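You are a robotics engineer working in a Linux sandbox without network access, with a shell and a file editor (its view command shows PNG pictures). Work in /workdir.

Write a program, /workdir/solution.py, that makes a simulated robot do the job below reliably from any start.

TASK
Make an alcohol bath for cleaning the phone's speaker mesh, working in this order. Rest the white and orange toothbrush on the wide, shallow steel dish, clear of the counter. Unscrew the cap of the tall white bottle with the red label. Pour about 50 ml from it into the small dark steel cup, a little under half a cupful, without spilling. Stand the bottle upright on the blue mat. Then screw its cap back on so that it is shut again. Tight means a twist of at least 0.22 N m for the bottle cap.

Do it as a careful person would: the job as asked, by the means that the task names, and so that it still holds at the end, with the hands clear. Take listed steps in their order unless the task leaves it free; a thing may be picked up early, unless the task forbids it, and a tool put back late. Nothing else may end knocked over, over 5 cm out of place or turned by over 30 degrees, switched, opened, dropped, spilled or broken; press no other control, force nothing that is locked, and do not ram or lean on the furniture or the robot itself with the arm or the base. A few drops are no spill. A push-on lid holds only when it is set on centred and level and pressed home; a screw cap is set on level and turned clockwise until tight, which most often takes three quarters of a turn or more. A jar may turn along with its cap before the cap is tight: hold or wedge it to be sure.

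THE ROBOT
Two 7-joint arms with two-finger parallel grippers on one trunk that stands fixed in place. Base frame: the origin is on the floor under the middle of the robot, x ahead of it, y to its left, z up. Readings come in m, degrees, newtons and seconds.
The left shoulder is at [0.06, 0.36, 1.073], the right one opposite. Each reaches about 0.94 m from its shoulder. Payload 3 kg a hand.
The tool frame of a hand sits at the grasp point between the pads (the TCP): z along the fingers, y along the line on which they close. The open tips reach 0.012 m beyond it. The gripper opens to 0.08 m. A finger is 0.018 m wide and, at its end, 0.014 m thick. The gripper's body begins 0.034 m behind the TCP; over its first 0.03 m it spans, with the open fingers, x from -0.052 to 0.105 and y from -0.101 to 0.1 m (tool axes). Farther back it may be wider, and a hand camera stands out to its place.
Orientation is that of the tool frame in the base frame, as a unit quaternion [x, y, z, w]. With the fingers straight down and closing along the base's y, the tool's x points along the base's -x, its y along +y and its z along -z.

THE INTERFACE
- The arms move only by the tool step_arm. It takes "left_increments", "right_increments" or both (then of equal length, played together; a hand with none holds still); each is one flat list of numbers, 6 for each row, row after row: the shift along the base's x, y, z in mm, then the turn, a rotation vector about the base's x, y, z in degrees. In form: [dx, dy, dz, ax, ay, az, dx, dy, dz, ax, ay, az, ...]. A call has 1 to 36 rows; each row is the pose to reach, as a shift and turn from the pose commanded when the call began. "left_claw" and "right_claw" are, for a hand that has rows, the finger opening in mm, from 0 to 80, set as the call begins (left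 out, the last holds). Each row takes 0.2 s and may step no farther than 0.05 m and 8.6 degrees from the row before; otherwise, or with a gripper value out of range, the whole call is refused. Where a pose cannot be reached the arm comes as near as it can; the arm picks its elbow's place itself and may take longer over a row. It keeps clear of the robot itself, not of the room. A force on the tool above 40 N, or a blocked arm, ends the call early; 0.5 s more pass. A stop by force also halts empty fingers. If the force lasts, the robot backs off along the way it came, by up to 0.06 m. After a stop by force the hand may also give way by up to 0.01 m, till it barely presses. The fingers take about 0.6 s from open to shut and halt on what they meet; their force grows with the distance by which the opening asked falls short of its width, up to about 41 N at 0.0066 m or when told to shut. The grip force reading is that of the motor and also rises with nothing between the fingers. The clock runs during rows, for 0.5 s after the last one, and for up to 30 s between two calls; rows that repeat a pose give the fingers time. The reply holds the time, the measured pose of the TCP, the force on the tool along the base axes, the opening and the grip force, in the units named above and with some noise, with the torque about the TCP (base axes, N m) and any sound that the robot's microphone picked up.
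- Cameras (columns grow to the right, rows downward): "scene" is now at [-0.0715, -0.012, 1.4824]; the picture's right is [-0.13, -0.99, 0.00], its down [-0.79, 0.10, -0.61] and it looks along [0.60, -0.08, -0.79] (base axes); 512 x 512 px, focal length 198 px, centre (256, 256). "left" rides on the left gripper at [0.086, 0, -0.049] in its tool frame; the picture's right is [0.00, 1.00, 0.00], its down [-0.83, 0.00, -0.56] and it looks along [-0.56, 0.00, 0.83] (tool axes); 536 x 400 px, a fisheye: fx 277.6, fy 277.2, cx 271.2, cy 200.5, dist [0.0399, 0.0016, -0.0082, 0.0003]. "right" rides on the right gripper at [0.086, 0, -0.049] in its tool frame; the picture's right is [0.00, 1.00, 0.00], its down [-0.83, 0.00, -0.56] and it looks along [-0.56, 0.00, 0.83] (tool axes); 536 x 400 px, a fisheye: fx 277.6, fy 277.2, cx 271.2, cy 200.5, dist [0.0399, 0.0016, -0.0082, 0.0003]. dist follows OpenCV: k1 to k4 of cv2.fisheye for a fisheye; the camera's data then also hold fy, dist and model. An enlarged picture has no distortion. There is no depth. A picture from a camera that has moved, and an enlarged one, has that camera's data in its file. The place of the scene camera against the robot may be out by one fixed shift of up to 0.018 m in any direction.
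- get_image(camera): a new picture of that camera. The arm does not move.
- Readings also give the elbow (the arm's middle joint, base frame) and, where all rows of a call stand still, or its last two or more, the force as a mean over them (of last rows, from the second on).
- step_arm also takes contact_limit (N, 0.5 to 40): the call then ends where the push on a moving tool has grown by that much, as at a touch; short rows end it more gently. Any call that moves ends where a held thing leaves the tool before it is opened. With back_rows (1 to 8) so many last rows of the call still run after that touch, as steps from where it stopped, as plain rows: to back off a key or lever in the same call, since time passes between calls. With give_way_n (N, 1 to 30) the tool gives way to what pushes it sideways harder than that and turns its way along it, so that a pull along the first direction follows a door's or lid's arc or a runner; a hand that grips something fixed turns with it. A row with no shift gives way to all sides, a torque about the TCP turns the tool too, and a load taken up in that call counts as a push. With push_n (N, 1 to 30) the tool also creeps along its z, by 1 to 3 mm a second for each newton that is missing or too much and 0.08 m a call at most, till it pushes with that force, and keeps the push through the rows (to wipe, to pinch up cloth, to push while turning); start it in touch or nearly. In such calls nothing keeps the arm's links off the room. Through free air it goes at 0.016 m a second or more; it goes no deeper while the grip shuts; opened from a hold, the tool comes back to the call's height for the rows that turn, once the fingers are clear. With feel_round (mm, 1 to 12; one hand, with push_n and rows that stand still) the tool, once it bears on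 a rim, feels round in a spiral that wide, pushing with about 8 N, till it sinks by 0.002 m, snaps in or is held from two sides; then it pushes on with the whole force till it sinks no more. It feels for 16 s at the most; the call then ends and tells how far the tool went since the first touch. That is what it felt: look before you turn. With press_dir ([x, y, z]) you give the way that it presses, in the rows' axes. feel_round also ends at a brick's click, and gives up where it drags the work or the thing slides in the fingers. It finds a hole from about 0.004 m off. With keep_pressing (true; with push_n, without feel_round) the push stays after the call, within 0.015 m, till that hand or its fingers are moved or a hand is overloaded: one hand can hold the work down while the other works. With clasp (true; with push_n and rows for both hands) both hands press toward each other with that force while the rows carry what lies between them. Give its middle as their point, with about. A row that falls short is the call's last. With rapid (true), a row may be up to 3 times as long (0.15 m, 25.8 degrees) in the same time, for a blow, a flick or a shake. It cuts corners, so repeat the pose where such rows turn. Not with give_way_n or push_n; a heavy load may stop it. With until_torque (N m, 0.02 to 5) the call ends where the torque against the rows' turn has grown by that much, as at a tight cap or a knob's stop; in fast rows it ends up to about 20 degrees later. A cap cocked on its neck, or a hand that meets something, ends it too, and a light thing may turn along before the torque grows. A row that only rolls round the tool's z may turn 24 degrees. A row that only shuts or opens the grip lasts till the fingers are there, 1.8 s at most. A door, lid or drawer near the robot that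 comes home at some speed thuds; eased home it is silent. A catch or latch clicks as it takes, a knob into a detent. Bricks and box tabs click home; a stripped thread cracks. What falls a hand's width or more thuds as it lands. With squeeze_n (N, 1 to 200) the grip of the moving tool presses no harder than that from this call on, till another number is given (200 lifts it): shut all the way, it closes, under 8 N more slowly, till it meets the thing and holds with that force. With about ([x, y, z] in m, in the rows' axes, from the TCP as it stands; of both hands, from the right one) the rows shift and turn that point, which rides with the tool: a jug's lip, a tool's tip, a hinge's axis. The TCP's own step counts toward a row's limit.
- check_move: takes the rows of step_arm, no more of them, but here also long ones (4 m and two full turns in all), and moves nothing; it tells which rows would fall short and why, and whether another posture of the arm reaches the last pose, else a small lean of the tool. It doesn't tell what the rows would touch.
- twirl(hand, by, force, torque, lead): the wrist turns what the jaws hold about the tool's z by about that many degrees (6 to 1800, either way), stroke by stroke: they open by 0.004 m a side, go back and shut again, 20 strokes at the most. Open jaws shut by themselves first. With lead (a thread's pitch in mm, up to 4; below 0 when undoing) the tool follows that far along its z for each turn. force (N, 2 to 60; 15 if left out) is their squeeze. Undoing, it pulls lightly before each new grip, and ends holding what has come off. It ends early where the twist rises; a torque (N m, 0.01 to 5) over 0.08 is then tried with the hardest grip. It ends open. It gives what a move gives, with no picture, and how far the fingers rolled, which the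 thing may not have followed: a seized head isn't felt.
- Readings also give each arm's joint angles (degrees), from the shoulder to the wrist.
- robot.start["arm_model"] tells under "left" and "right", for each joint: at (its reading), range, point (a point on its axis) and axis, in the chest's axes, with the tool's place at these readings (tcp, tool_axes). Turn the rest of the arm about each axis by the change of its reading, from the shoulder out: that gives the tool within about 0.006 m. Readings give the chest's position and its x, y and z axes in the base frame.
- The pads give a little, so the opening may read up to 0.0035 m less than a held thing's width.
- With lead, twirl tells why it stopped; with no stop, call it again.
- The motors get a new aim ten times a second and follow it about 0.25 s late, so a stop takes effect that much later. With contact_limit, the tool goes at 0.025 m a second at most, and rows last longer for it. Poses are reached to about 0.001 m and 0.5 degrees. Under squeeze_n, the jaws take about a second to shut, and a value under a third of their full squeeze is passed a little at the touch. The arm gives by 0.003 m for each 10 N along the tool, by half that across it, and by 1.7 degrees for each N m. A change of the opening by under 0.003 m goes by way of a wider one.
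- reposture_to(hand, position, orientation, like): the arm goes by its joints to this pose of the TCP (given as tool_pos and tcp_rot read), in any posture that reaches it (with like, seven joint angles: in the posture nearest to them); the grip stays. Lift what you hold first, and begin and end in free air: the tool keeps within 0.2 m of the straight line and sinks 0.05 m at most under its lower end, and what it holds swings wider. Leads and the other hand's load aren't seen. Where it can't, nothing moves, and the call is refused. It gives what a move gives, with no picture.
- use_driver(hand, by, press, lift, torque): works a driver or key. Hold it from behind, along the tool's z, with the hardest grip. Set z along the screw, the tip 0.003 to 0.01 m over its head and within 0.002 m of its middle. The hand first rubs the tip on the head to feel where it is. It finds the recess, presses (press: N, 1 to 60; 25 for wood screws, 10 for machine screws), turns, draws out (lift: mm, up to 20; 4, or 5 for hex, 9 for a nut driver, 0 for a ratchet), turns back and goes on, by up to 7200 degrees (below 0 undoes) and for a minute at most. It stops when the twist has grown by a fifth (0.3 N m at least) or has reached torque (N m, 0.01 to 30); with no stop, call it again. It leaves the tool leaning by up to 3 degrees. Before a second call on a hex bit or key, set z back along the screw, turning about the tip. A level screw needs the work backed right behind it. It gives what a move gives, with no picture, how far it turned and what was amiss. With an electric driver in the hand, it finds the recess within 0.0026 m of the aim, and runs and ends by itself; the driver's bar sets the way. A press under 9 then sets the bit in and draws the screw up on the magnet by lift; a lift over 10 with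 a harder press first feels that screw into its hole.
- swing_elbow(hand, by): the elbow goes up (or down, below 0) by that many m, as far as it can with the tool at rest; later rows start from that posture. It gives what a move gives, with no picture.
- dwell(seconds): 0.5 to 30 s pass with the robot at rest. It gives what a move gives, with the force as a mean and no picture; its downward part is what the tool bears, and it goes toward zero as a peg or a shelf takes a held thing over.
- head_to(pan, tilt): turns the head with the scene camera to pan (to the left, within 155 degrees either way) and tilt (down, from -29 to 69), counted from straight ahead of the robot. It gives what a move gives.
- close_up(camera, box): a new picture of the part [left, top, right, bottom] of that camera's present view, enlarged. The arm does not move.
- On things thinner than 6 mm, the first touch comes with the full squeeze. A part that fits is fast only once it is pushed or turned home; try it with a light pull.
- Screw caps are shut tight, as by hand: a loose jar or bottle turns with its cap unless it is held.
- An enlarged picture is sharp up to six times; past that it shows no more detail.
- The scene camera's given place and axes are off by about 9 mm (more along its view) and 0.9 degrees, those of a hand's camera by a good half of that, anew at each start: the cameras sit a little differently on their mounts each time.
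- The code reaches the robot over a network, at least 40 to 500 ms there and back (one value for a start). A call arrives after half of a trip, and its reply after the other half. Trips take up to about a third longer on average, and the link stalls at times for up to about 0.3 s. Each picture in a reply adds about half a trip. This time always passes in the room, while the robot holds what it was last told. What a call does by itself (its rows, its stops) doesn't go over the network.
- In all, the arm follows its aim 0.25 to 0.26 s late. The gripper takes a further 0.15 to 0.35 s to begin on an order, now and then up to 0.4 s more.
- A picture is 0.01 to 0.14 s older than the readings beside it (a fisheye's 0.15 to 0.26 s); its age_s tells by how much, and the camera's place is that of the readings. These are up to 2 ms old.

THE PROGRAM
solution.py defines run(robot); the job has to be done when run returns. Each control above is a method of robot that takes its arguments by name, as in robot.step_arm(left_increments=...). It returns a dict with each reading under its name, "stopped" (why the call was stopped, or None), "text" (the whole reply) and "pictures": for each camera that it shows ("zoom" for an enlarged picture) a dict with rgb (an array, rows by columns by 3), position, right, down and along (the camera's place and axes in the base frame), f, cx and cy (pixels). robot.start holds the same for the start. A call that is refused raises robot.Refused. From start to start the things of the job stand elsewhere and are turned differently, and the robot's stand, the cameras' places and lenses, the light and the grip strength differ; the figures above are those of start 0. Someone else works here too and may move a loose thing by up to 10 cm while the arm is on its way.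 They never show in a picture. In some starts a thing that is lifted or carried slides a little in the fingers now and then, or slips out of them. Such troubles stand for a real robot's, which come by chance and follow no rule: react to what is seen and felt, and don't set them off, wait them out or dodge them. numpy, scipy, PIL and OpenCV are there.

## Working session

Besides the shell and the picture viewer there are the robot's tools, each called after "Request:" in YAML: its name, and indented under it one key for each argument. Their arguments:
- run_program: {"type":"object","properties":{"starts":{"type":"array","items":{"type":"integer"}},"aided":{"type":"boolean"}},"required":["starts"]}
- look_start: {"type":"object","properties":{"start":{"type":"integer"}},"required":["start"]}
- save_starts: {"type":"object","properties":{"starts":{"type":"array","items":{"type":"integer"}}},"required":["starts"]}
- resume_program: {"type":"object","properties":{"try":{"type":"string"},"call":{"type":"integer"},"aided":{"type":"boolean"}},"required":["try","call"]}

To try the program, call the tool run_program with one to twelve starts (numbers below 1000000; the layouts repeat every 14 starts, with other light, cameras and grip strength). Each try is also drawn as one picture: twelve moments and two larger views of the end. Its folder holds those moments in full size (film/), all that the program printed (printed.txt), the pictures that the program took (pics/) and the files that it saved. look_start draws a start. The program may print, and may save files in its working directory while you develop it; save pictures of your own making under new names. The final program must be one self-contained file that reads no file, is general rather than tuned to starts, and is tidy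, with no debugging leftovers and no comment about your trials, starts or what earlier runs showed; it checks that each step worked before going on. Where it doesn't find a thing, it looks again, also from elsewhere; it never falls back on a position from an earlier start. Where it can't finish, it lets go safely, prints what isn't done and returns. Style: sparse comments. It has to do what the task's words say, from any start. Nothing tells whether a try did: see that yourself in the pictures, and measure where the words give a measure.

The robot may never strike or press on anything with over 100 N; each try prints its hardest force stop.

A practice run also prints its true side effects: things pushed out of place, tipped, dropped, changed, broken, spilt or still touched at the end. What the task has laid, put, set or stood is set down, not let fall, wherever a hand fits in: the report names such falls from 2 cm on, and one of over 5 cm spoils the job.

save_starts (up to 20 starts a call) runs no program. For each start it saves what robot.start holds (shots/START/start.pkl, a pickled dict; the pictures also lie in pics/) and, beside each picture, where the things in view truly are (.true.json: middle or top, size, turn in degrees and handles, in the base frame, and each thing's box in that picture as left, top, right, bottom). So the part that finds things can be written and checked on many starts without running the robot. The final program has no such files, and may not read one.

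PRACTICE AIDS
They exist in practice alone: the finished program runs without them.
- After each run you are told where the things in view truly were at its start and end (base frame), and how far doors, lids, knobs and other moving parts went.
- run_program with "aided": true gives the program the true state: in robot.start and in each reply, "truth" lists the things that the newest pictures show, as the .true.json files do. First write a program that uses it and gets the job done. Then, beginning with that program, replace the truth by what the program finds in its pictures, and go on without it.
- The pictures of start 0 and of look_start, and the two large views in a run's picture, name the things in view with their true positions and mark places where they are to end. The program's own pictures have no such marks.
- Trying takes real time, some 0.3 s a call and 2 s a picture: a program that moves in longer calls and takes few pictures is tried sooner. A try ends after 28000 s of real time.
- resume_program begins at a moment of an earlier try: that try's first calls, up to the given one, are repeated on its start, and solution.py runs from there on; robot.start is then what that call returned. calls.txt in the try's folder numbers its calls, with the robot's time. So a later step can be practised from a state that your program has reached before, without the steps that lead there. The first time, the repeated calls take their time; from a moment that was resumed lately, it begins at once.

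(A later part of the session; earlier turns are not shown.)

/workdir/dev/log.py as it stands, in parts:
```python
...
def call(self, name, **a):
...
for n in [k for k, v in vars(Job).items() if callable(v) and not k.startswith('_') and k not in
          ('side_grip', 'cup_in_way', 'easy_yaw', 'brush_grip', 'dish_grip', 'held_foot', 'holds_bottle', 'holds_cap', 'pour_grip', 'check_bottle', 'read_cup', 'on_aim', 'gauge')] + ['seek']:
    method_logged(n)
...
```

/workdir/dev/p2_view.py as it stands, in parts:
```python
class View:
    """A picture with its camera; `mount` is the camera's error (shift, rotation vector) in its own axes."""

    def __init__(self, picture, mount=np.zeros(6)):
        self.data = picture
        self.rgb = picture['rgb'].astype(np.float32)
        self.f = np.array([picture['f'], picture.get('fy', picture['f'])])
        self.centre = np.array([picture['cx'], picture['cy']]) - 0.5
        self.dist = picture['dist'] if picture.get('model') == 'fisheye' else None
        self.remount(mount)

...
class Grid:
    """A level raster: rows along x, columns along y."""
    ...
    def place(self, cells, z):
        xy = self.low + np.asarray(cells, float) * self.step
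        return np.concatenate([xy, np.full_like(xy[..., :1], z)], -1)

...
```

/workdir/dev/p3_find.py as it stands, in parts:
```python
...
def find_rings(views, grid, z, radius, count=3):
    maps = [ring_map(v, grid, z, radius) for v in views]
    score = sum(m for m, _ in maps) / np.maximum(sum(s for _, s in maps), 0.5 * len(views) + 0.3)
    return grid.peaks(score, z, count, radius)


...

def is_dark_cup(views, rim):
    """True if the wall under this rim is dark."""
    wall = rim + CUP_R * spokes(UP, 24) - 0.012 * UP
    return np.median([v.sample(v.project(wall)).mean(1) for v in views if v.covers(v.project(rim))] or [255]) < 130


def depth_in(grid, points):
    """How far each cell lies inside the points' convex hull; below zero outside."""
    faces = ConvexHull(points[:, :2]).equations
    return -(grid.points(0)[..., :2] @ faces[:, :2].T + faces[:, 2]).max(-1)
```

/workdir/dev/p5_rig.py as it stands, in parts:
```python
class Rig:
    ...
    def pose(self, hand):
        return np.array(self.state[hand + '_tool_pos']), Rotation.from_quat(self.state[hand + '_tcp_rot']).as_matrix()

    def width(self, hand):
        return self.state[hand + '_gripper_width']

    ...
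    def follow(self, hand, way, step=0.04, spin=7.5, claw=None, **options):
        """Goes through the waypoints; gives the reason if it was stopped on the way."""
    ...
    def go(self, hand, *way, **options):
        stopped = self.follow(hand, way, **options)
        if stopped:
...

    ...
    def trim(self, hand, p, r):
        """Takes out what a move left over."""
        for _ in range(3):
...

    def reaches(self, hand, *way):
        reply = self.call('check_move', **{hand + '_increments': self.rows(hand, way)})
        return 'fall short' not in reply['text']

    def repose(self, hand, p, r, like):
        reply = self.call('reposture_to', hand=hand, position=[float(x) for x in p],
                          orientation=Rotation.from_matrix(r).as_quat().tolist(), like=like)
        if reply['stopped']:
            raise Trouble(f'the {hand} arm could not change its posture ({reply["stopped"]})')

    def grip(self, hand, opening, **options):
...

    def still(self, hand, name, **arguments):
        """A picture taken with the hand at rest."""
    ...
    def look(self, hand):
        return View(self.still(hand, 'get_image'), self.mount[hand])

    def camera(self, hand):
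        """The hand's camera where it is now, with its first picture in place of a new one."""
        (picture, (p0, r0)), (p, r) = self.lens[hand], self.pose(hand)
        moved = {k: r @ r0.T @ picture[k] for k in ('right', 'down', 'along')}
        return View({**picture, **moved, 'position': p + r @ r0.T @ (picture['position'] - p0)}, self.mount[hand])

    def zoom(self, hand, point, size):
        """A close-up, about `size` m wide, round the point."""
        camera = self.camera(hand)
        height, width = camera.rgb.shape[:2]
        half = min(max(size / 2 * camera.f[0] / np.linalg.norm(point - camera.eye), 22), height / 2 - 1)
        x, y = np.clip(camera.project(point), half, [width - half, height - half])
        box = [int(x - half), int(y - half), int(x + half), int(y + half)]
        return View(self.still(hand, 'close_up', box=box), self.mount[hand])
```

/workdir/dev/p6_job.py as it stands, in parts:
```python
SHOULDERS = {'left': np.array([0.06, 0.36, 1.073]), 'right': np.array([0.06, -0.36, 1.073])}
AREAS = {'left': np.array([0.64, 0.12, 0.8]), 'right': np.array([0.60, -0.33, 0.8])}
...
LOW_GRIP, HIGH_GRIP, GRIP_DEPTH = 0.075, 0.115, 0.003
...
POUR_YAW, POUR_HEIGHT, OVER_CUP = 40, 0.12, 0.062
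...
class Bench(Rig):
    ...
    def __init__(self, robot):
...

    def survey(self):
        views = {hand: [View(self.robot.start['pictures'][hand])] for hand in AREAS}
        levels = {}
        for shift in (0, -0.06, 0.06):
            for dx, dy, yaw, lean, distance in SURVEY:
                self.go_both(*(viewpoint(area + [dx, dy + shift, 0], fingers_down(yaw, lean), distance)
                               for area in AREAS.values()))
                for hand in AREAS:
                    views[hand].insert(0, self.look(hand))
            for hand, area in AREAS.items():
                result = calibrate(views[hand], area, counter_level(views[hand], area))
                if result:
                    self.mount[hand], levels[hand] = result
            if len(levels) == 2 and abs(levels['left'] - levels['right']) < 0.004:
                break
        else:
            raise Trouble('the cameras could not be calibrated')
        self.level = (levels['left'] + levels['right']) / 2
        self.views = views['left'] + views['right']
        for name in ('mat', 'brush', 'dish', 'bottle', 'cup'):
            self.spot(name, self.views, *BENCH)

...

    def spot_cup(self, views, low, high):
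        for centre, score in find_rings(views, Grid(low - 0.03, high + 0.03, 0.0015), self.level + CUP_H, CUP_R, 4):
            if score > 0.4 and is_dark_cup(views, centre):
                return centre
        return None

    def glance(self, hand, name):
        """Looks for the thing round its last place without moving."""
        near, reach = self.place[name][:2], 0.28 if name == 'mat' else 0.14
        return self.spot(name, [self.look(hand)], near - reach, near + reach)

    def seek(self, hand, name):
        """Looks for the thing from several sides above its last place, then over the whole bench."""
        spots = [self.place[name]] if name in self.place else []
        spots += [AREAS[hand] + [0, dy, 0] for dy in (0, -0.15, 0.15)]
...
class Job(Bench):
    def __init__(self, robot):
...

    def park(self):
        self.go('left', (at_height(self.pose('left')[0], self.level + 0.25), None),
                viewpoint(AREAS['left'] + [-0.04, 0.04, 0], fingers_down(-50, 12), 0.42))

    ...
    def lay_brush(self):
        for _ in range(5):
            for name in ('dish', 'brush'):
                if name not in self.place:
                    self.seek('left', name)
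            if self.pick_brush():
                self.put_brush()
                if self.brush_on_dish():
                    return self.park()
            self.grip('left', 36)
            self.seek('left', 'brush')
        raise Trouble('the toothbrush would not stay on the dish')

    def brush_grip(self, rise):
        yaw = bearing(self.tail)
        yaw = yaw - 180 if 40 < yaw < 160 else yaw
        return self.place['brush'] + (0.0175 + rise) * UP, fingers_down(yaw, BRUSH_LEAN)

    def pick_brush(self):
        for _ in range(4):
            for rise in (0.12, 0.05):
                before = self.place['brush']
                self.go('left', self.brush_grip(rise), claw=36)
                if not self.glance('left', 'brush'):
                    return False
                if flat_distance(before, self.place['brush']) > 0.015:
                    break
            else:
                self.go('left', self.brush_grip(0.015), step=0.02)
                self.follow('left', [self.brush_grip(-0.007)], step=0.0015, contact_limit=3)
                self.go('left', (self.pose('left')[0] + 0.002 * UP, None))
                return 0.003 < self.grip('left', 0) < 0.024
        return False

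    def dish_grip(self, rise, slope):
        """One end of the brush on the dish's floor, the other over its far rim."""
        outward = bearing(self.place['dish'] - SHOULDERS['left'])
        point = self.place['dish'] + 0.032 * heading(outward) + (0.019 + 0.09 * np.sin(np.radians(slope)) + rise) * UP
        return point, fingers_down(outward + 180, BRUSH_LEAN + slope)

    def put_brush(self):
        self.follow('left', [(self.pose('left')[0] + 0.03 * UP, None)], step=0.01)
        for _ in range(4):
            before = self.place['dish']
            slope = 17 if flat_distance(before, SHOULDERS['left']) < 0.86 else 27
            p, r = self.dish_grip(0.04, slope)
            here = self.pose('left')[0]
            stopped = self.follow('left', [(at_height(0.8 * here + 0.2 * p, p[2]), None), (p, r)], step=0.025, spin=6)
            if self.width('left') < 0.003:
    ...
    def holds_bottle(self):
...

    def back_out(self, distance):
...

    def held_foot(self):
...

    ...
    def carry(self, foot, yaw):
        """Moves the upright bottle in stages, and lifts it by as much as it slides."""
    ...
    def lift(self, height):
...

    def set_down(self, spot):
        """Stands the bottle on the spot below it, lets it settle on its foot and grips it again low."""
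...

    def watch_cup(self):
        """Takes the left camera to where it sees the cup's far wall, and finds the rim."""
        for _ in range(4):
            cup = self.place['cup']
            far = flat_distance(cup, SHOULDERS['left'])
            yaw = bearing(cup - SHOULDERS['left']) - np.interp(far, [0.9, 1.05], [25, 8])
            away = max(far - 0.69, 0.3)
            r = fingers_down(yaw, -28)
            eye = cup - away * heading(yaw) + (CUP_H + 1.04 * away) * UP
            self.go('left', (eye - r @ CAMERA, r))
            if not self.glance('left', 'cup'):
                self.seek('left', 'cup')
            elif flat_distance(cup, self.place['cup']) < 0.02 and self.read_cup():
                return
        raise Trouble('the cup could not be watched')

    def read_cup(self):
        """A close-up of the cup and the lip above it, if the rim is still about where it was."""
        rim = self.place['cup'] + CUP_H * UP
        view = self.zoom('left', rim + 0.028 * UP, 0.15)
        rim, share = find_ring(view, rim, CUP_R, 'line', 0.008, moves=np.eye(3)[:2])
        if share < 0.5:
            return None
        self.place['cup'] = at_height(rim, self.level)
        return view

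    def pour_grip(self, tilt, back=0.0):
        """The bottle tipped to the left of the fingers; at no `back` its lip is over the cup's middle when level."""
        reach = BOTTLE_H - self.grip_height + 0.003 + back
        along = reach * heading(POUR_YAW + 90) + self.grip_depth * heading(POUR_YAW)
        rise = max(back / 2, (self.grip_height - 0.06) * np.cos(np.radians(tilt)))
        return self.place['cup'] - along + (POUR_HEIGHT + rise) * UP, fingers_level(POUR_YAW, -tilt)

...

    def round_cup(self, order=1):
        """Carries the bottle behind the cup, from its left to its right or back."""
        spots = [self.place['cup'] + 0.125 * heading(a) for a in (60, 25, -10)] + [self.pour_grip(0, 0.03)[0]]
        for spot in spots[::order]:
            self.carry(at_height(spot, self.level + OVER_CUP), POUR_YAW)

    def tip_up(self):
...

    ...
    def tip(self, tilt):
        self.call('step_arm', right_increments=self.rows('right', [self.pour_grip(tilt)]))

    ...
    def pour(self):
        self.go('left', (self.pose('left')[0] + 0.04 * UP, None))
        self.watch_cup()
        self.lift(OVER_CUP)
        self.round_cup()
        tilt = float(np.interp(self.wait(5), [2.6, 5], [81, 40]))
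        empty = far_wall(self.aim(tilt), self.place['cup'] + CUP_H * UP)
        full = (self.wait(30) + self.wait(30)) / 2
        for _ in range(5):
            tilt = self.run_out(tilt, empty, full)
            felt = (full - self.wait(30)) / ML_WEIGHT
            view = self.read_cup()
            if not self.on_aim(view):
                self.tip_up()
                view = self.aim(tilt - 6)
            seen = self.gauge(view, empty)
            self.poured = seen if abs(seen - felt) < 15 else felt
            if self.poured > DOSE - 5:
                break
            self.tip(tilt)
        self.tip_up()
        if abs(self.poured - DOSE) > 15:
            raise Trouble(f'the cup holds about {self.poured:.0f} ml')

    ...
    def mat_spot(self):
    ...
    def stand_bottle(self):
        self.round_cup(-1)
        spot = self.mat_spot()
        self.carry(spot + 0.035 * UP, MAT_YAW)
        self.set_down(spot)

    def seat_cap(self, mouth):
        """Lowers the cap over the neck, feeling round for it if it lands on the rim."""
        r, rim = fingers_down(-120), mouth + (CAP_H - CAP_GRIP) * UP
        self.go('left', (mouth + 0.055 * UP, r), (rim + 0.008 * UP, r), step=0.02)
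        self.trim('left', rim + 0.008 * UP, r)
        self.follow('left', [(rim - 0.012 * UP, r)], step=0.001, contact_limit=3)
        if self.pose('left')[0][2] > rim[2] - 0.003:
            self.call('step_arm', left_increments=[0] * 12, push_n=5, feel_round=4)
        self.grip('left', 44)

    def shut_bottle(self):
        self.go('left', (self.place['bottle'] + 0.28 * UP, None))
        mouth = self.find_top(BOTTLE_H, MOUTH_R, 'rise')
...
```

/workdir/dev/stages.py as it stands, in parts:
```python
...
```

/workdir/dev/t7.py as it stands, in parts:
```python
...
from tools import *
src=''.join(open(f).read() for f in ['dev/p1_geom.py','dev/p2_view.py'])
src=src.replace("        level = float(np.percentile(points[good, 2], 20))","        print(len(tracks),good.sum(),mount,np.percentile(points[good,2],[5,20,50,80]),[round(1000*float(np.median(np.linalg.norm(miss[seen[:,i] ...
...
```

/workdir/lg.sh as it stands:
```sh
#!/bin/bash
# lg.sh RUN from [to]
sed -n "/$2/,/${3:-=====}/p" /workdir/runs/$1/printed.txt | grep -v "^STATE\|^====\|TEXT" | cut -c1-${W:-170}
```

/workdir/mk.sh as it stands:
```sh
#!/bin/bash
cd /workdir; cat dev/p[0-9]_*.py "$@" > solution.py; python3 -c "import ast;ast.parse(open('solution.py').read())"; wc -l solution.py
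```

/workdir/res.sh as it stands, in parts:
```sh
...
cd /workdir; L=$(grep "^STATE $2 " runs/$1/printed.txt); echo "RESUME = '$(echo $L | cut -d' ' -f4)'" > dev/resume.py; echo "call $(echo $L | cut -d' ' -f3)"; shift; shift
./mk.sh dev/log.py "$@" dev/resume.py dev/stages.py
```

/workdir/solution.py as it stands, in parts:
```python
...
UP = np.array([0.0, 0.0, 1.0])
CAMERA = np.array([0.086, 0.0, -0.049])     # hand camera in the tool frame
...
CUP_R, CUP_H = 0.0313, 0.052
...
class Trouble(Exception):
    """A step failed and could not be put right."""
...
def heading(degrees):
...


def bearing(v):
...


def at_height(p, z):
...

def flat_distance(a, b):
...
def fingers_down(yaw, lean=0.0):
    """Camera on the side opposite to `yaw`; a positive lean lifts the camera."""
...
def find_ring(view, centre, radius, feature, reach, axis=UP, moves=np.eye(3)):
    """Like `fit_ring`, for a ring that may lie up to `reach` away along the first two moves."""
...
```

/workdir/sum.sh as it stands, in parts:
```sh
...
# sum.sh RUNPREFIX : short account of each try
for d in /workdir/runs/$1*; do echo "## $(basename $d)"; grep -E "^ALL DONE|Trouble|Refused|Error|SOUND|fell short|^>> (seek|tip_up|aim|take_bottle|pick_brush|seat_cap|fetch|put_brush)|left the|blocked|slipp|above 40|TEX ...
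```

View /workdir/v/a.png

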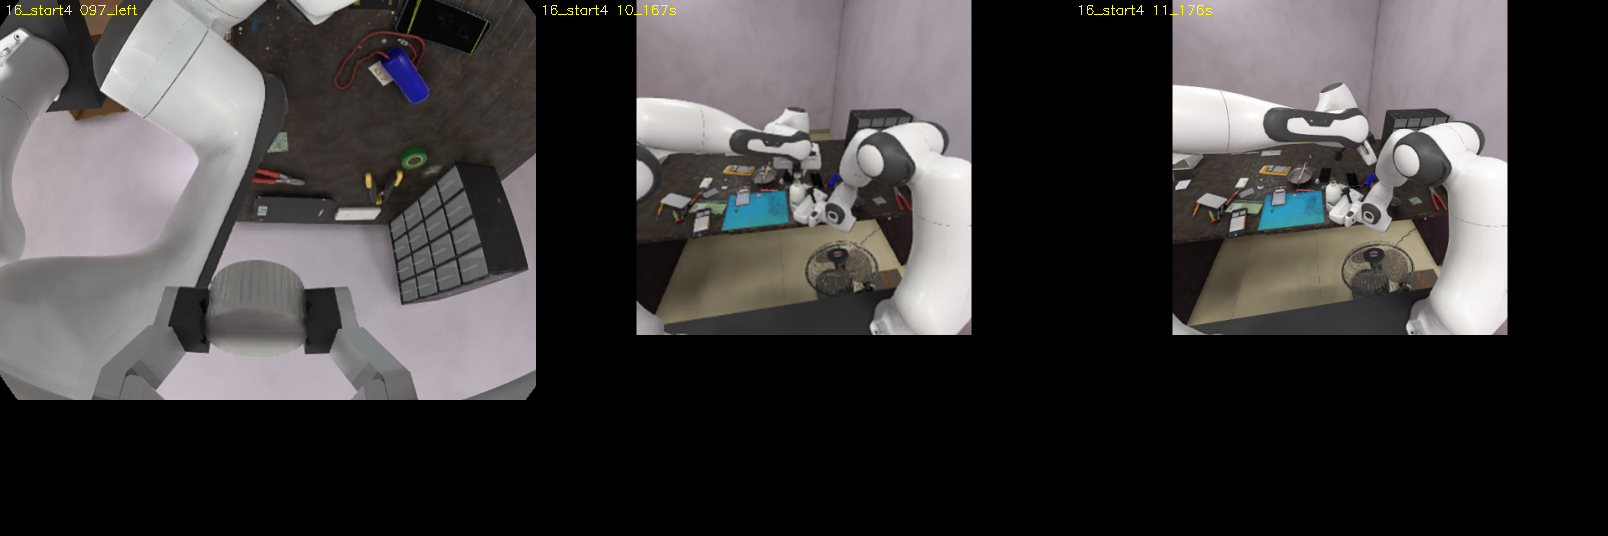

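```bash
cd /workdir && for s in 6 8 2; do W=190 ./lg.sh 016_start$s '<< find_top.*0.98[0-9]*\]$' | sed -n '/>> seat_cap/,/twirl/p' | grep -v "TRUE alc\|^<<" | sed 's/q \[[^]]*\]//; s/step_arm//' | cut -c1-130; done; grep -h "find_rings\|find_bottle\|fit_bottle\|SPOT\|>> seek" runs/016_start7/printed.txt | sed -n '14,30p' | cut -c1-150; grep -h "find_rings\|SPOT\|>> seek" runs/014_start3/printed.txt | grep -B1 -A3 "cup False" | cut -c1-170
```

```text
>> seat_cap ([0.5773 0.0888 0.9874])
   TRUE bottle cap [0.578, 0.09, 1.004] tilt 1
220 464s  l [0.5774, 0.0892, 1.0103]  F [0.5, -1.1, -0.1] w 0.0321 
221 465s  l [0.5774, 0.0892, 1.0103]  F [0.4, 0.3, -0.3] w 0.0321 
   TRUE bottle cap [0.577, 0.089, 0.997] tilt 1
222 467s  l [0.5772, 0.0888, 1.0031]  F [-0.2, -0.6, -0.1] w 0.0321 stopped in row 11 (left hand): the force on the tool changed b
   TRUE bottle cap [0.576, 0.087, 0.985] tilt 0
223 486s  l [0.5757, 0.0868, 0.991]  F [2.2, 0.4, 3.7] w 0.0321 
224 488s  l [0.576, 0.087, 0.991]  F [0.0, -0.9, 0.3] w 0.0436 
225 490s  l [0.5756, 0.0875, 0.9864]  F [-0.2, 0.0, 0.2] w 0.0436 
   TRUE bottle cap [0.577, 0.086, 0.982] tilt 1
226 523s twirl l [0.5781, 0.0879, 0.9834]  F [0.2, 0.2, 0.1] w 0.0747 the twist at the wrist rose to the torque asked for
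>> seat_cap ([0.5775 0.1361 0.9868])
   TRUE bottle cap [0.577, 0.135, 1.002] tilt 0
220 552s  l [0.5774, 0.1353, 1.0091]  F [-0.3, -0.1, -0.1] w 0.032 
221 554s  l [0.5773, 0.1362, 1.0101]  F [0.4, -0.3, -0.9] w 0.032 
   TRUE bottle cap [0.579, 0.137, 0.997] tilt 0
222 557s  l [0.579, 0.137, 1.0043]  F [-0.5, 0.4, 0.9] w 0.032 stopped in row 12 (left hand): the force on the tool changed by as 
   TRUE bottle cap [0.578, 0.137, 0.995] tilt 0
223 574s  l [0.5785, 0.137, 1.0017]  F [-1.3, -2.2, 0.6] w 0.032 
   TRUE bottle cap [0.578, 0.136, 0.985] tilt 0
224 576s  l [0.5785, 0.1373, 1.0018]  F [0.3, -0.5, 0.9] w 0.0441 
225 579s  l [0.5778, 0.1368, 0.9871]  F [0.0, -0.9, 1.0] w 0.0441 
   TRUE bottle cap [0.577, 0.136, 0.982] tilt 0
226 607s twirl l [0.5774, 0.1358, 0.9841]  F [0.3, -0.1, 0.1] w 0.0492 the twist at the wrist rose to the torque asked for
>> seat_cap ([0.577  0.136  0.9872])
   TRUE bottle cap [0.578, 0.138, 1.005] tilt 0
213 484s  l [0.5772, 0.1372, 1.0099]  F [-0.1, -0.5, 0.4] w 0.032 
   TRUE bottle cap [0.577, 0.136, 1.005] tilt 0
214 485s  l [0.5773, 0.1359, 1.0102]  F [-0.9, 0.2, -0.5] w 0.032 
   TRUE bottle cap [0.577, 0.136, 0.986] tilt 0
215 491s  l [0.5768, 0.1359, 0.9903]  F [0.0, -0.3, 0.6] w 0.032 
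216 493s  l [0.5773, 0.1359, 0.9905]  F [-0.5, 0.4, 0.9] w 0.044 
217 494s  l [0.5769, 0.1359, 0.9876]  F [-0.3, 0.4, -0.2] w 0.044 
   TRUE bottle cap [0.577, 0.136, 0.982] tilt 0
218 522s twirl l [0.5773, 0.1364, 0.9849]  F [-0.5, 0.6, -0.2] w 0.0493 the twist at the wrist rose to the torque asked for
   [35] find_rings (([0.8    0.058  0.8421],0.6879),([0.928  0.202  0.8421],0.2487),([0.766  0.204  0.8421],0.2380))
  SPOT dish True [0.8    0.058  0.8001] true ([0.8, 0.06, 0.821], 0, -90.0) ERR [ 0. -2.]
   [37] find_rings (([ 0.592  -0.488   0.8521],0.7167),([ 0.433  -0.476   0.8521],0.4491),([ 0.514  -0.338   0.8521],0.4119),([ 0.535  -0.5495  0.8521
  SPOT cup True [ 0.592  -0.488   0.8001] true ([0.594, -0.492, 0.826], 0, -153.0) ERR [-2.  4.]
   [38] fit_bottle ([ 0.4673 -0.3119  0.8001],0.0000)
   [38] find_bottle ([ 0.5163 -0.2832  0.8001],0.1620)
  SPOT bottle False [ 0.5013 -0.3282  0.8001] true ([0.501, -0.328, 0.893], 0, 71.0) ERR None
>> seek (right,bottle)
   [43] fit_bottle ([ 0.4983 -0.329   0.8001],1.0000)
  SPOT bottle True [ 0.4983 -0.329   0.8001] true ([0.501, -0.328, 0.893], 0, 71.0) ERR [-2.7 -1. ]
   [47] fit_bottle ([ 0.4975 -0.3312  0.8001],1.0000)
  SPOT bottle True [ 0.4975 -0.3312  0.8001] true ([0.501, -0.328, 0.893], 0, 71.0) ERR [-3.5 -3.2]
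   [51] fit_bottle ([ 0.4988 -0.3305  0.8001],0.9500)
  SPOT bottle True [ 0.4988 -0.3305  0.8001] true ([0.501, -0.328, 0.893], 0, 71.0) ERR [-2.2 -2.5]
   [55] fit_bottle ([ 0.4994 -0.3301  0.8001],0.9000)
  SPOT bottle True [ 0.4994 -0.3301  0.8001] true ([0.501, -0.328, 0.893], 0, 71.0) ERR [-1.6 -2.1]
   [89] find_rings (([ 0.5945 -0.487   0.8521],0.5326),([ 0.44   -0.3865  0.8521],0.4053),([ 0.533  -0.5275  0.8521],0.3776),([ 0.575  -0.4465  0.8521
   [39] find_rings (([ 0.682  -0.476   0.8519],0.7296),([ 0.6535 -0.4655  0.8519],0.3868),([ 0.7795 -0.5675  0.8519],0.3153),([ 0.7465 -0.545   0.8519],0.3010))
  SPOT cup False [ 0.681  -0.477   0.7999] true ([0.684, -0.479, 0.826], 0, 179.0) ERR None
>> seek (right,cup)
   [44] find_rings (([ 0.6815 -0.478   0.8519],0.6346),([ 0.539  -0.7165  0.8519],0.3504),([ 0.884  -0.5785  0.8519],0.3047),([ 0.7535 -0.2905  0.8519],0.2921))
  SPOT cup True [ 0.6815 -0.478   0.7999] true ([0.684, -0.479, 0.826], 0, 179.0) ERR [-2.5  1. ]
```

```bash
cd /workdir && python3 - <<'EOF'
s=open('dev/p2_view.py').read()
s=s.replace('''    def __init__(self, picture, mount=np.zeros(6)):
        self.data = picture
''','''    def __init__(self, picture, hand, mount):
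        self.data, self.hand = picture, hand
''')
open('dev/p2_view.py','w').write(s)

s=open('dev/p3_find.py').read()
i=s.index('def is_dark_cup'); j=s.index('def depth_in')
s=s[:i]+s[j:]
open('dev/p3_find.py','w').write(s)

s=open('dev/p5_rig.py').read()
s=s.replace("View(self.still(hand, 'get_image'), self.mount[hand])","View(self.still(hand, 'get_image'), hand, self.mount[hand])")
s=s.replace("""        return View({**picture, **moved, 'position': p + r @ r0.T @ (picture['position'] - p0)}, self.mount[hand])""",
"""        moved['position'] = p + r @ r0.T @ (picture['position'] - p0)
        return View({**picture, **moved}, hand, self.mount[hand])""")
s=s.replace("View(self.still(hand, 'close_up', box=box), self.mount[hand])","View(self.still(hand, 'close_up', box=box), hand, self.mount[hand])")
i=s.index('    def reaches('); j=s.index('    def repose(')
s=s[:i]+s[j:]
open('dev/p5_rig.py','w').write(s)

s=open('dev/p6_job.py').read()
s=s.replace("views = {hand: [View(self.robot.start['pictures'][hand])] for hand in AREAS}","views = {hand: [self.camera(hand)] for hand in AREAS}")
i=s.index('    def spot_cup('); j=s.index('    def glance(')
s=s[:i]+'''    def spot_cup(self, views, low, high):
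        for centre, score in find_rings(views, Grid(low - 0.03, high + 0.03, 0.0015), self.level + CUP_H, CUP_R, 4):
            rim = self.fit_rim(views[-1].hand, centre)[0] if score > 0.35 else None
            if rim is not None:
                return rim
        return None

    def fit_rim(self, hand, rim):
        """The middle of the cup's bright rim, if a close-up shows it about here, and that close-up."""
        view = self.zoom(hand, rim + 0.028 * UP, 0.15)
        rim, share = find_ring(view, rim, CUP_R, 'line', 0.009, moves=np.eye(3)[:2])
        return rim if share > 0.5 else None, view

'''+s[j:]
i=s.index('    def watch_cup('); j=s.index('    def pour_grip(')
s=s[:i]+'''    def watch_cup(self):
        """Takes the left camera to where it sees the cup's far wall; False if it does not see the cup."""
        for _ in range(3):
            cup = self.place['cup']
            far = flat_distance(cup, SHOULDERS['left'])
            yaw = bearing(cup - SHOULDERS['left']) - np.interp(far, [0.9, 1.05], [25, 8])
            away = max(far - 0.69, 0.3)
            r = fingers_down(yaw, -28)
            eye = cup - away * heading(yaw) + (CUP_H + 1.04 * away) * UP
            self.follow('left', [(eye - r @ CAMERA, r)])
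            if not (self.read_cup() or self.glance('left', 'cup')):
                return False
            if flat_distance(cup, self.place['cup']) < 0.02:
                return True
        return False

    def read_cup(self):
        """A close-up of the cup and the lip above it, if the rim is still about where it was."""
        rim, view = self.fit_rim('left', self.place['cup'] + CUP_H * UP)
        if rim is None:
            return None
        self.place['cup'] = at_height(rim, self.level)
        return view

'''+s[j:]
s=s.replace('''        for _ in range(4):
            self.watch_cup()
            self.carry(at_height(self.pour_grip(0, 0.03)[0], self.level + OVER_CUP), POUR_YAW)
            if not self.read_cup():
                continue
''','''        aside = 0.03
        for _ in range(6):
            if not self.watch_cup():
                aside = min(aside + 0.06, 0.15)
                self.carry(self.beside_cup(aside), POUR_YAW)
                continue
            self.carry(self.beside_cup(), POUR_YAW)
            if not self.read_cup():
                continue
''')
s=s.replace('''    def round_cup(self, order=1):
        """Carries the bottle behind the cup, from its left to its right or back."""
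        spots = [self.place['cup'] + 0.125 * heading(a) for a in (60, 25, -10)] + [self.pour_grip(0, 0.03)[0]]
        for spot in spots[::order]:
            self.carry(at_height(spot, self.level + OVER_CUP), POUR_YAW)
''','''    def beside_cup(self, back=0.03):
        return at_height(self.pour_grip(0, back)[0] + GRIP_DEPTH * heading(POUR_YAW), self.level + OVER_CUP)

    def behind_cup(self):
        """The bottle's way round the cup, from its left to its right."""
        return [self.place['cup'] + 0.125 * heading(a) + OVER_CUP * UP for a in (55, 0)]
''')
s=s.replace('''        self.go('left', (self.pose('left')[0] + 0.04 * UP, None))
        self.watch_cup()
        self.lift(OVER_CUP)
        self.round_cup()
''','''        self.park()
        self.lift(OVER_CUP)
        for spot in self.behind_cup() + [self.beside_cup()]:
            self.carry(spot, POUR_YAW)
''')
s=s.replace('''        self.round_cup(-1)
        spot = self.mat_spot()
''','''        spot = self.mat_spot()
        for stage in self.behind_cup()[::-1]:
            self.carry(stage, POUR_YAW)
''')
s=s.replace('''        self.go('left', (at_height(self.pose('left')[0], self.level + 0.25), None),
''','''        p = self.pose('left')[0]
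        self.go('left', (at_height(p, max(p[2], self.level + 0.28)), None),
''')
i=s.index("        self.go('left', (mouth + 0.055 * UP, r), (rim"); j=s.index("        self.grip('left', 44)")
s=s[:i]+'''        self.go('left', (mouth + 0.055 * UP, r), (rim + 0.008 * UP, r), step=0.02)
        for _ in range(5):
            self.trim('left', rim + 0.006 * UP, r)
            self.follow('left', [(rim - 0.014 * UP, r)], step=0.001, contact_limit=3)
            if self.pose('left')[0][2] > rim[2] - 0.007:
                self.call('step_arm', left_increments=[0] * 12, push_n=5, feel_round=4)
            if self.pose('left')[0][2] < rim[2] - 0.007:
                break
'''+s[j:]
s=s.replace('''        self.park()
        self.back_out(0.07)
''','''        self.park()
        self.back_out(0.07)
        if not self.glance('left', 'bottle') and not self.glance('right', 'bottle'):
            self.seek('left', 'bottle')
        if flat_distance(self.place['bottle'], top) > 0.03:
            raise Trouble('the bottle did not stay in its place')

    # Giving up

    def free_right(self):
        if self.holds_bottle():
            self.park()
            if self.pose('right')[1][2, 0] < 0.98:
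                self.tip_up()
            if self.held_foot()[2] > self.level + 0.012:
                self.carry(self.place['bottle'] + OVER_CUP * UP, self.yaw)
                self.set_down(self.place['bottle'])
        if self.pose('right')[0][2] < self.level + 0.2:
            self.back_out(0.07)

    def free_left(self):
        if self.state['left_finger_force'] > 10 and self.width('left') > 0.003:
            self.park()
            spot = self.place['mat'] + [-0.04, 0.11, 0]
            self.go('left', (spot + 0.28 * UP, fingers_down(-90)), (spot + 0.05 * UP, None), step=0.025)
            self.follow('left', [(spot, None)], step=0.002, contact_limit=3)
        self.grip('left', 55)
        self.park()

    def let_go(self):
        """Sets down what is held and clears the hands."""
        for free in (self.free_right, self.free_left):
            try:
                free()
            except (Trouble, self.robot.Refused) as trouble:
                print(f'A hand could not be cleared: {trouble}.')


def run(robot):
    job = Job(robot)
    steps = [('finding the things', job.survey),
             ('resting the toothbrush on the dish', job.lay_brush),
             ('opening the bottle', job.open_bottle),
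             ('pouring 50 ml into the cup', job.pour),
             ('standing the bottle on the mat', job.stand_bottle),
             ('shutting the bottle', job.shut_bottle)]
    for i, (_, step) in enumerate(steps):
        try:
            step()
        except (Trouble, robot.Refused) as trouble:
            job.let_go()
            print(f'Stopped: {trouble}. Not done: {", ".join(name for name, _ in steps[i:])}.')
            return
    print(f'Done: the cup holds about {job.poured:.0f} ml.')
''')
s=s.replace("            self.poured = seen if","            self.poured = seen if")
open('dev/p6_job.py','w').write(s)
s=open('dev/log.py').read()
s=s.replace("'read_cup', 'on_aim', 'gauge')","'read_cup', 'on_aim', 'gauge', 'beside_cup', 'behind_cup')")
open('dev/log.py','w').write(s)
s=open('mk.sh').read()
s=s.replace('python3 -c "import ast','[ $# -gt 0 ] && sed -i "s/^            self.poured = seen if/            print(\'POURED\', round(seen, 1), round(felt, 1), round(full, 2), tilt)\\n&/" solution.py; python3 -c "import ast')
open('mk.sh','w').write(s)
s=open('sum.sh').read()
s=s.replace("^ALL DONE|","^ALL DONE|^POURED|")
s=s.replace("; echo; grep GRIP $d/printed.txt | awk '{printf \"%d/%d \", $2*1000, $4*1000}'; echo; done","; echo; grep GRIP $d/printed.txt | awk '{a=int($2*1000);b=int($4*1000); if ((a-pa)^2>9||(b-pb)^2>9) {printf \"%d/%d \", a, b; pa=a; pb=b}}'; grep TRUE $d/printed.txt | grep 'dish\\|cup\\|mat' | tr '\\n' ';'; echo; done")
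open('sum.sh','w').write(s)
EOF
./mk.sh dev/log.py dev/stages.py; grep -n "POURED" solution.py; grep -n "View(" solution.py
```

```text
1341 solution.py
1149:            print('POURED', round(seen, 1), round(felt, 1), round(full, 2), tilt)
643:        return View(self.still(hand, 'get_image'), hand, self.mount[hand])
650:        return View({**picture, **moved}, hand, self.mount[hand])
659:        return View(self.still(hand, 'close_up', box=box), hand, self.mount[hand])
```

Request:
run_program:
  starts: [4,9,10,11,12,13]
  aided: true

```text
start 4: the program ran to its end; ended at 487 s after 189 calls; force stops 0; side effects: none; picture: runs/017_start4/film.png
truly, at the start (base frame, m): toothbrush middle [0.506, 0.033, 0.809], turned -113.0 degrees; steel parts dish middle [0.8, 0.11, 0.821], turned -90.0 degrees; alcohol bottle middle [0.535, -0.125, 0.893], turned 84.0 degrees; steel rinse cup middle [0.517, -0.384, 0.826], turned -152.0 degrees; silicone repair mat middle [0.578, 0.137, 0.802], turned -90.0 degrees; bottle cap middle [0.535, -0.125, 0.98], turned 84.0 degrees; sim tray middle [0.671, 0.136, 0.803], turned -100.0 degrees; pink swivel cap middle [0.705, 0.123, 0.808], turned to -0.0 degrees (shut 0.0, open 360.0); phone back cover middle [0.68, 0.223, 0.808], turned 94.0 degrees; pink screwdriver middle [0.698, 0.068, 0.806], turned 83.0 degrees; pry pick middle [0.571, 0.243, 0.802], turned -80.0 degrees; tape roll middle [0.758, 0.004, 0.816], turned -31.0 degrees; black wrapper middle [0.637, -0.199, 0.8]; red lead middle [0.676, -0.298, 0.805]; glue tube middle [0.708, -0.049, 0.809], turned -165.0 degrees; microfibre cloth middle [0.637, -0.125, 0.805]
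truly, at the end (base frame, m): toothbrush middle [0.832, 0.099, 0.836], turned 164.0 degrees; steel parts dish middle [0.8, 0.11, 0.821], turned -90.0 degrees; alcohol bottle middle [0.579, 0.137, 0.895], turned 106.0 degrees; steel rinse cup middle [0.517, -0.384, 0.826], turned -152.0 degrees; silicone repair mat middle [0.578, 0.137, 0.802], turned -90.0 degrees; bottle cap middle [0.579, 0.137, 0.982], turned -95.0 degrees; sim tray middle [0.671, 0.136, 0.803], turned -100.0 degrees; sim card middle [0.671, 0.137, 0.803], turned -101.0 degrees; pink screwdriver middle [0.698, 0.068, 0.806], turned 83.0 degrees; pink swivel cap middle [0.705, 0.123, 0.808], turned to -0.0 degrees (shut 0.0, open 360.0); pry pick middle [0.571, 0.243, 0.802], turned -80.0 degrees; glue tube middle [0.708, -0.049, 0.809], turned -165.0 degrees; tape roll middle [0.758, 0.004, 0.816], turned -31.0 degrees; phone back cover middle [0.68, 0.223, 0.808], turned 94.0 degrees; microfibre cloth middle [0.637, -0.125, 0.805]; opened phone middle [0.519, 0.39, 0.81], turned -80.0 degrees
truly, parts that move: pink swivel cap turns from 0 (shut) to 360 (open) degrees: -0 at the start, -0 to -0 on the way, -0 at the end
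================================================================================================================================================================================================================================================================================================================================================================================================================================================================================================================================================================================================================================================================================================================================================================================================================================================================================================================================================================================================================================================================================================================================================================================================================================================================================================================================================================================================================================================================================================================================================================================================================================================================================================================================================================================================================================================================================================================================================================================================================================================================================================================================================================================================================================================================================================================================================================================================================================================================================================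===================================================================================================

start 9: the program ran to its end; ended at 577 s after 227 calls; force stops 0; side effects: none; picture: runs/017_start9/film.png
truly, at the start (base frame, m): toothbrush middle [0.556, 0.033, 0.809], turned -113.0 degrees; steel parts dish middle [0.85, 0.11, 0.821], turned -90.0 degrees; alcohol bottle middle [0.571, -0.182, 0.893], turned 39.0 degrees; steel rinse cup middle [0.588, -0.412, 0.826], turned -75.0 degrees; silicone repair mat middle [0.628, 0.137, 0.802], turned -90.0 degrees; bottle cap middle [0.571, -0.182, 0.98], turned 39.0 degrees; pry pick middle [0.621, 0.243, 0.802], turned -80.0 degrees; sim tray middle [0.721, 0.136, 0.803], turned -100.0 degrees; phone back cover middle [0.73, 0.223, 0.808], turned 94.0 degrees; pink swivel cap middle [0.755, 0.123, 0.808], turned to -0.0 degrees (shut 0.0, open 360.0); pink screwdriver middle [0.748, 0.068, 0.806], turned 83.0 degrees; red lead middle [0.726, -0.298, 0.805]; main board middle [0.6, -0.53, 0.801], turned -78.0 degrees; opened phone middle [0.569, 0.39, 0.811], turned -80.0 degrees; battery pack middle [0.776, -0.326, 0.815], turned -37.0 degrees; black wrapper middle [0.687, -0.199, 0.8]
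truly, at the end (base frame, m): toothbrush middle [0.882, 0.101, 0.837], turned 166.0 degrees; steel parts dish middle [0.85, 0.11, 0.821], turned -90.0 degrees; alcohol bottle middle [0.627, 0.137, 0.895], turned 74.0 degrees; steel rinse cup middle [0.588, -0.412, 0.826], turned -75.0 degrees; silicone repair mat middle [0.628, 0.137, 0.802], turned -90.0 degrees; bottle cap middle [0.627, 0.137, 0.982], turned -127.0 degrees; sim tray middle [0.721, 0.136, 0.803], turned -99.0 degrees; sim card middle [0.721, 0.137, 0.803], turned -101.0 degrees; pink screwdriver middle [0.748, 0.068, 0.806], turned 83.0 degrees; pink swivel cap middle [0.755, 0.123, 0.808], turned to 0.0 degrees (shut 0.0, open 360.0); glue tube middle [0.758, -0.049, 0.809], turned -165.0 degrees; pry pick middle [0.621, 0.243, 0.802], turned -80.0 degrees; tape roll middle [0.808, 0.004, 0.816], turned -31.0 degrees; phone back cover middle [0.73, 0.223, 0.808], turned 94.0 degrees; microfibre cloth middle [0.688, -0.124, 0.805]; opened phone middle [0.569, 0.39, 0.81], turned -80.0 degrees
truly, parts that move: pink swivel cap turns from 0 (shut) to 360 (open) degrees: -0 at the start, -0 to -0 on the way, 0 at the end
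================================================================================================================================================================================================================================================================================================================================================================================================================================================================================================================================================================================================================================================================================================================================================================================================================================================================================================================================================================================================================================================================================================================================================================================================================================================================================================================================================================================================================================================================================================================================================================================================================================================================================================================================================================================================================================================================================================================================================================================================================================================================================================================================================================================================================================================================================================================================================================================================================================================================================================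===================================================================================================

start 10: the program ran to its end; ended at 555 s after 221 calls; force stops 0; side effects: none; picture: runs/017_start10/film.png
truly, at the start (base frame, m): toothbrush middle [0.556, 0.033, 0.809], turned -113.0 degrees; steel parts dish middle [0.85, 0.11, 0.821], turned -90.0 degrees; alcohol bottle middle [0.597, -0.227, 0.893], turned 112.0 degrees; steel rinse cup middle [0.538, -0.451, 0.826], turned 113.0 degrees; silicone repair mat middle [0.628, 0.137, 0.802], turned -90.0 degrees; bottle cap middle [0.597, -0.227, 0.98], turned 112.0 degrees; speaker mesh middle [0.538, -0.451, 0.805], turned 113.0 degrees; red lead middle [0.726, -0.298, 0.805]; black wrapper middle [0.687, -0.199, 0.8]; microfibre cloth middle [0.688, -0.124, 0.805]; battery pack middle [0.776, -0.326, 0.815], turned -37.0 degrees; main board middle [0.6, -0.53, 0.801], turned -78.0 degrees; old battery middle [0.74, -0.132, 0.802], turned -124.0 degrees; teal phone middle [0.806, -0.214, 0.806], turned -89.0 degrees
truly, at the end (base frame, m): toothbrush middle [0.884, 0.095, 0.837], turned 165.0 degrees; steel parts dish middle [0.85, 0.11, 0.821], turned -90.0 degrees; alcohol bottle middle [0.627, 0.139, 0.895], turned 143.0 degrees; steel rinse cup middle [0.538, -0.451, 0.826], turned 113.0 degrees; silicone repair mat middle [0.628, 0.137, 0.802], turned -90.0 degrees; bottle cap middle [0.627, 0.139, 0.982], turned -55.0 degrees; sim tray middle [0.721, 0.136, 0.803], turned -100.0 degrees; sim card middle [0.721, 0.137, 0.803], turned -101.0 degrees; pink screwdriver middle [0.748, 0.068, 0.806], turned 83.0 degrees; pink swivel cap middle [0.755, 0.123, 0.808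], turned to -0.0 degrees (shut 0.0, open 360.0); glue tube middle [0.758, -0.049, 0.809], turned -165.0 degrees; pry pick middle [0.621, 0.243, 0.802], turned -80.0 degrees; tape roll middle [0.808, 0.004, 0.816], turned -31.0 degrees; phone back cover middle [0.73, 0.223, 0.808], turned 94.0 degrees; microfibre cloth middle [0.688, -0.124, 0.805]; old battery middle [0.74, -0.132, 0.802], turned -124.0 degrees
truly, parts that move: pink swivel cap turns from 0 (shut) to 360 (open) degrees: -0 at the start, -0 to -0 on the way, -0 at the end
=========================================================================================================================================================================================================================================================================================================================================================================================================================================================================================================================================================================================================================================================================================================================================================================================================================================================================================================================================================================================================================================================================================================================================================================================================================================================================================================================================================================================================================================================================================================================================================================================================================================================================================================================================================================================================================================================================================================================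==========================================================================================================================================================================================================================================================================================================================================================================================================================================================================================================================================================================================================================================================================

start 11: the program ran to its end; ended at 575 s after 232 calls; force stops 0; side effects: none; picture: runs/017_start11/film.png
truly, at the start (base frame, m): toothbrush middle [0.506, -0.017, 0.809], turned -113.0 degrees; steel parts dish middle [0.8, 0.06, 0.821], turned -90.0 degrees; alcohol bottle middle [0.549, -0.292, 0.893], turned -131.0 degrees; steel rinse cup middle [0.655, -0.516, 0.826], turned 70.0 degrees; silicone repair mat middle [0.578, 0.087, 0.802], turned -90.0 degrees; bottle cap middle [0.549, -0.292, 0.98], turned -131.0 degrees; black wrapper middle [0.637, -0.249, 0.8]; red lead middle [0.676, -0.348, 0.805]; microfibre cloth middle [0.638, -0.174, 0.805]; camera module middle [0.675, -0.199, 0.806], turned -115.0 degrees; sim tray middle [0.671, 0.086, 0.803], turned -100.0 degrees; pink screwdriver middle [0.698, 0.018, 0.806], turned 83.0 degrees; battery pack middle [0.726, -0.376, 0.815], turned -37.0 degrees; pink swivel cap middle [0.705, 0.073, 0.808], turned to -0.0 degrees (shut 0.0, open 360.0); pry pick middle [0.571, 0.193, 0.802], turned -80.0 degrees; old battery middle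 [0.69, -0.182, 0.802], turned -124.0 degrees
truly, at the end (base frame, m): toothbrush middle [0.831, 0.047, 0.836], turned 160.0 degrees; steel parts dish middle [0.8, 0.06, 0.821], turned -90.0 degrees; alcohol bottle middle [0.574, 0.086, 0.895], turned -104.0 degrees; steel rinse cup middle [0.655, -0.516, 0.826], turned 70.0 degrees; silicone repair mat middle [0.578, 0.087, 0.802], turned -90.0 degrees; bottle cap middle [0.574, 0.086, 0.982], turned -131.0 degrees; sim tray middle [0.671, 0.086, 0.803], turned -100.0 degrees; sim card middle [0.671, 0.087, 0.803], turned -101.0 degrees; pink screwdriver middle [0.698, 0.018, 0.806], turned 83.0 degrees; pink swivel cap middle [0.705, 0.073, 0.808], turned to -0.0 degrees (shut 0.0, open 360.0); pry pick middle [0.571, 0.193, 0.802], turned -80.0 degrees; glue tube middle [0.708, -0.099, 0.809], turned -165.0 degrees; tape roll middle [0.758, -0.046, 0.816], turned -31.0 degrees; phone back cover middle [0.68, 0.173, 0.808], turned 94.0 degrees; microfibre cloth middle [0.638, -0.174, 0.805]; opened phone middle [0.519, 0.34, 0.81], turned -80.0 degrees
truly, parts that move: pink swivel cap turns from 0 (shut) to 360 (open) degrees: -0 at the start, -0 to -0 on the way, -0 at the end; third left small parts cabinet drawer slides from 0 (shut) to 125 (open) mm: 0 at the start, 0 to 0 on the way, 0 at the end; second left small parts cabinet drawer slides from 0 (shut) to 125 (open) mm: 0 at the start, 0 to 0 on the way, 0 at the end
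================================================================================================================================================================================================================================================================================================================================================================================================================================================================================================================================================================================================================================================================================================================================================================================================================================================================================================================================================================================================================================================================================================================================================================================================================================================================================================================================================================================================================================================================================================================================================================================================================================================================================================================================================================================================================================================================================================================================================================================================================================================================================================================================================================================================================================================================================================================================================================================================================================================================================================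===================================================================================================

start 12: the program ran to its end; ended at 621 s after 224 calls; force stops 0; side effects: none; picture: runs/017_start12/film.png
truly, at the start (base frame, m): toothbrush middle [0.506, 0.033, 0.809], turned -113.0 degrees; steel parts dish middle [0.8, 0.11, 0.821], turned -90.0 degrees; alcohol bottle middle [0.517, -0.193, 0.893], turned -111.0 degrees; steel rinse cup middle [0.59, -0.432, 0.826], turned 87.0 degrees; silicone repair mat middle [0.578, 0.137, 0.802], turned -90.0 degrees; bottle cap middle [0.517, -0.193, 0.98], turned -111.0 degrees; phone back cover middle [0.68, 0.223, 0.808], turned 94.0 degrees; sim tray middle [0.671, 0.136, 0.803], turned -100.0 degrees; pry pick middle [0.571, 0.243, 0.802], turned -80.0 degrees; pink swivel cap middle [0.705, 0.123, 0.808], turned to -0.0 degrees (shut 0.0, open 360.0); pink screwdriver middle [0.698, 0.068, 0.806], turned 83.0 degrees; red lead middle [0.676, -0.298, 0.805]; black wrapper middle [0.637, -0.199, 0.8]; used display pouch middle [0.618, 0.387, 0.806], turned 169.0 degrees; battery pack middle [0.725, -0.326, 0.815], turned -37.0 degrees; lead connector middle [0.704, -0.264, 0.802], turned -100.0 degrees
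truly, at the end (base frame, m): toothbrush middle [0.835, 0.096, 0.837], turned 164.0 degrees; steel parts dish middle [0.8, 0.11, 0.821], turned -90.0 degrees; alcohol bottle middle [0.577, 0.138, 0.895], turned -89.0 degrees; steel rinse cup middle [0.59, -0.432, 0.826], turned 87.0 degrees; silicone repair mat middle [0.578, 0.137, 0.802], turned -90.0 degrees; bottle cap middle [0.577, 0.138, 0.982], turned -106.0 degrees; sim tray middle [0.671, 0.136, 0.803], turned -99.0 degrees; sim card middle [0.671, 0.137, 0.803], turned -101.0 degrees; pink screwdriver middle [0.698, 0.068, 0.806], turned 83.0 degrees; pink swivel cap middle [0.705, 0.123, 0.808], turned to 0.0 degrees (shut 0.0, open 360.0); pry pick middle [0.571, 0.243, 0.802], turned -80.0 degrees; glue tube middle [0.708, -0.049, 0.809], turned -165.0 degrees; tape roll middle [0.758, 0.004, 0.816], turned -31.0 degrees; phone back cover middle [0.68, 0.223, 0.808], turned 94.0 degrees; microfibre cloth middle [0.637, -0.125, 0.805]; old battery middle [0.69, -0.132, 0.802], turned -124.0 degrees
truly, parts that move: pink swivel cap turns from 0 (shut) to 360 (open) degrees: -0 at the start, -0 to -0 on the way, 0 at the end
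================================================================================================================================================================================================================================================================================================================================================================================================================================================================================================================================================================================================================================================================================================================================================================================================================================================================================================================================================================================================================================================================================================================================================================================================================================================================================================================================================================================================================================================================================================================================================================================================================================================================================================================================================================================================================================================================================================================================================================================================================================================================================================================================================================================================================================================================================================================================================================================================================================================================================================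===================================================================================================

start 13: the program ran to its end; ended at 402 s after 248 calls; force stops 0; side effects: alcohol bottle is still touched; alcohol bottle/cap is still touched; picture: runs/017_start13/film.png
truly, at the start (base frame, m): toothbrush middle [0.456, 0.033, 0.809], turned -113.0 degrees; steel parts dish middle [0.75, 0.11, 0.821], turned -90.0 degrees; alcohol bottle middle [0.495, -0.188, 0.893], turned 132.0 degrees; steel rinse cup middle [0.521, -0.449, 0.826], turned 175.0 degrees; silicone repair mat middle [0.528, 0.137, 0.802], turned -90.0 degrees; bottle cap middle [0.495, -0.188, 0.98], turned 132.0 degrees; black wrapper middle [0.587, -0.199, 0.8]; red lead middle [0.626, -0.298, 0.805]; microfibre cloth middle [0.587, -0.125, 0.805]; camera module middle [0.625, -0.149, 0.806], turned -115.0 degrees; battery pack middle [0.675, -0.326, 0.815], turned -37.0 degrees; short lead middle [0.682, -0.283, 0.803]; old battery middle [0.64, -0.132, 0.802], turned -124.0 degrees; teal phone middle [0.706, -0.214, 0.806], turned -89.0 degrees; main board middle [0.5, -0.53, 0.801], turned -78.0 degrees; sim tray middle [0.621, 0.136, 0.803], turned -100.0 degrees
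truly, at the end (base frame, m): toothbrush middle [0.776, 0.098, 0.835], turned 162.0 degrees; steel parts dish middle [0.75, 0.11, 0.821], turned -90.0 degrees; alcohol bottle middle [0.618, -0.593, 0.895], turned 120.0 degrees; steel rinse cup middle [0.521, -0.449, 0.826], turned 175.0 degrees; silicone repair mat middle [0.528, 0.137, 0.802], turned -90.0 degrees; bottle cap middle [0.493, -0.251, 1.156], turned 69.0 degrees; pliers middle [0.499, -0.658, 0.808], turned -10.0 degrees; main board middle [0.5, -0.53, 0.801], turned -78.0 degrees; kitchen scale middle [0.58, -0.82, 0.809], turned -90.0 degrees; spring clamp middle [0.82, -0.665, 0.814], turned -70.0 degrees; insulating tape middle [0.82, -0.53, 0.809], turned -90.0 degrees; battery pack middle [0.675, -0.326, 0.815], turned -37.0 degrees; red lead middle [0.631, -0.302, 0.805]; power bank middle [0.8, -0.84, 0.808], turned -85.0 degrees; short lead middle [0.682, -0.283, 0.803]; lead connector middle [0.654, -0.263, 0.802], turned -100.0 degrees
truly, parts that move: pink swivel cap turns from 0 (shut) to 360 (open) degrees: -0 at the start, -0 to -0 on the way, -0 at the end
=================================================================================================================================================================================================================================================================================================================================================================================================================================================================================================================================================================================================================================================================================================================================================================================================================================================================================================================================================================================================================================================================================================================================================================================================================================================================================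==================================================================================================================================================================================================================================================================================================================================================================================================================================================================================================================================================================================================================================================================================================================================================================================================================================================================================================================================================================================================================================================================================================================================================================================================================================================================================================================
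```

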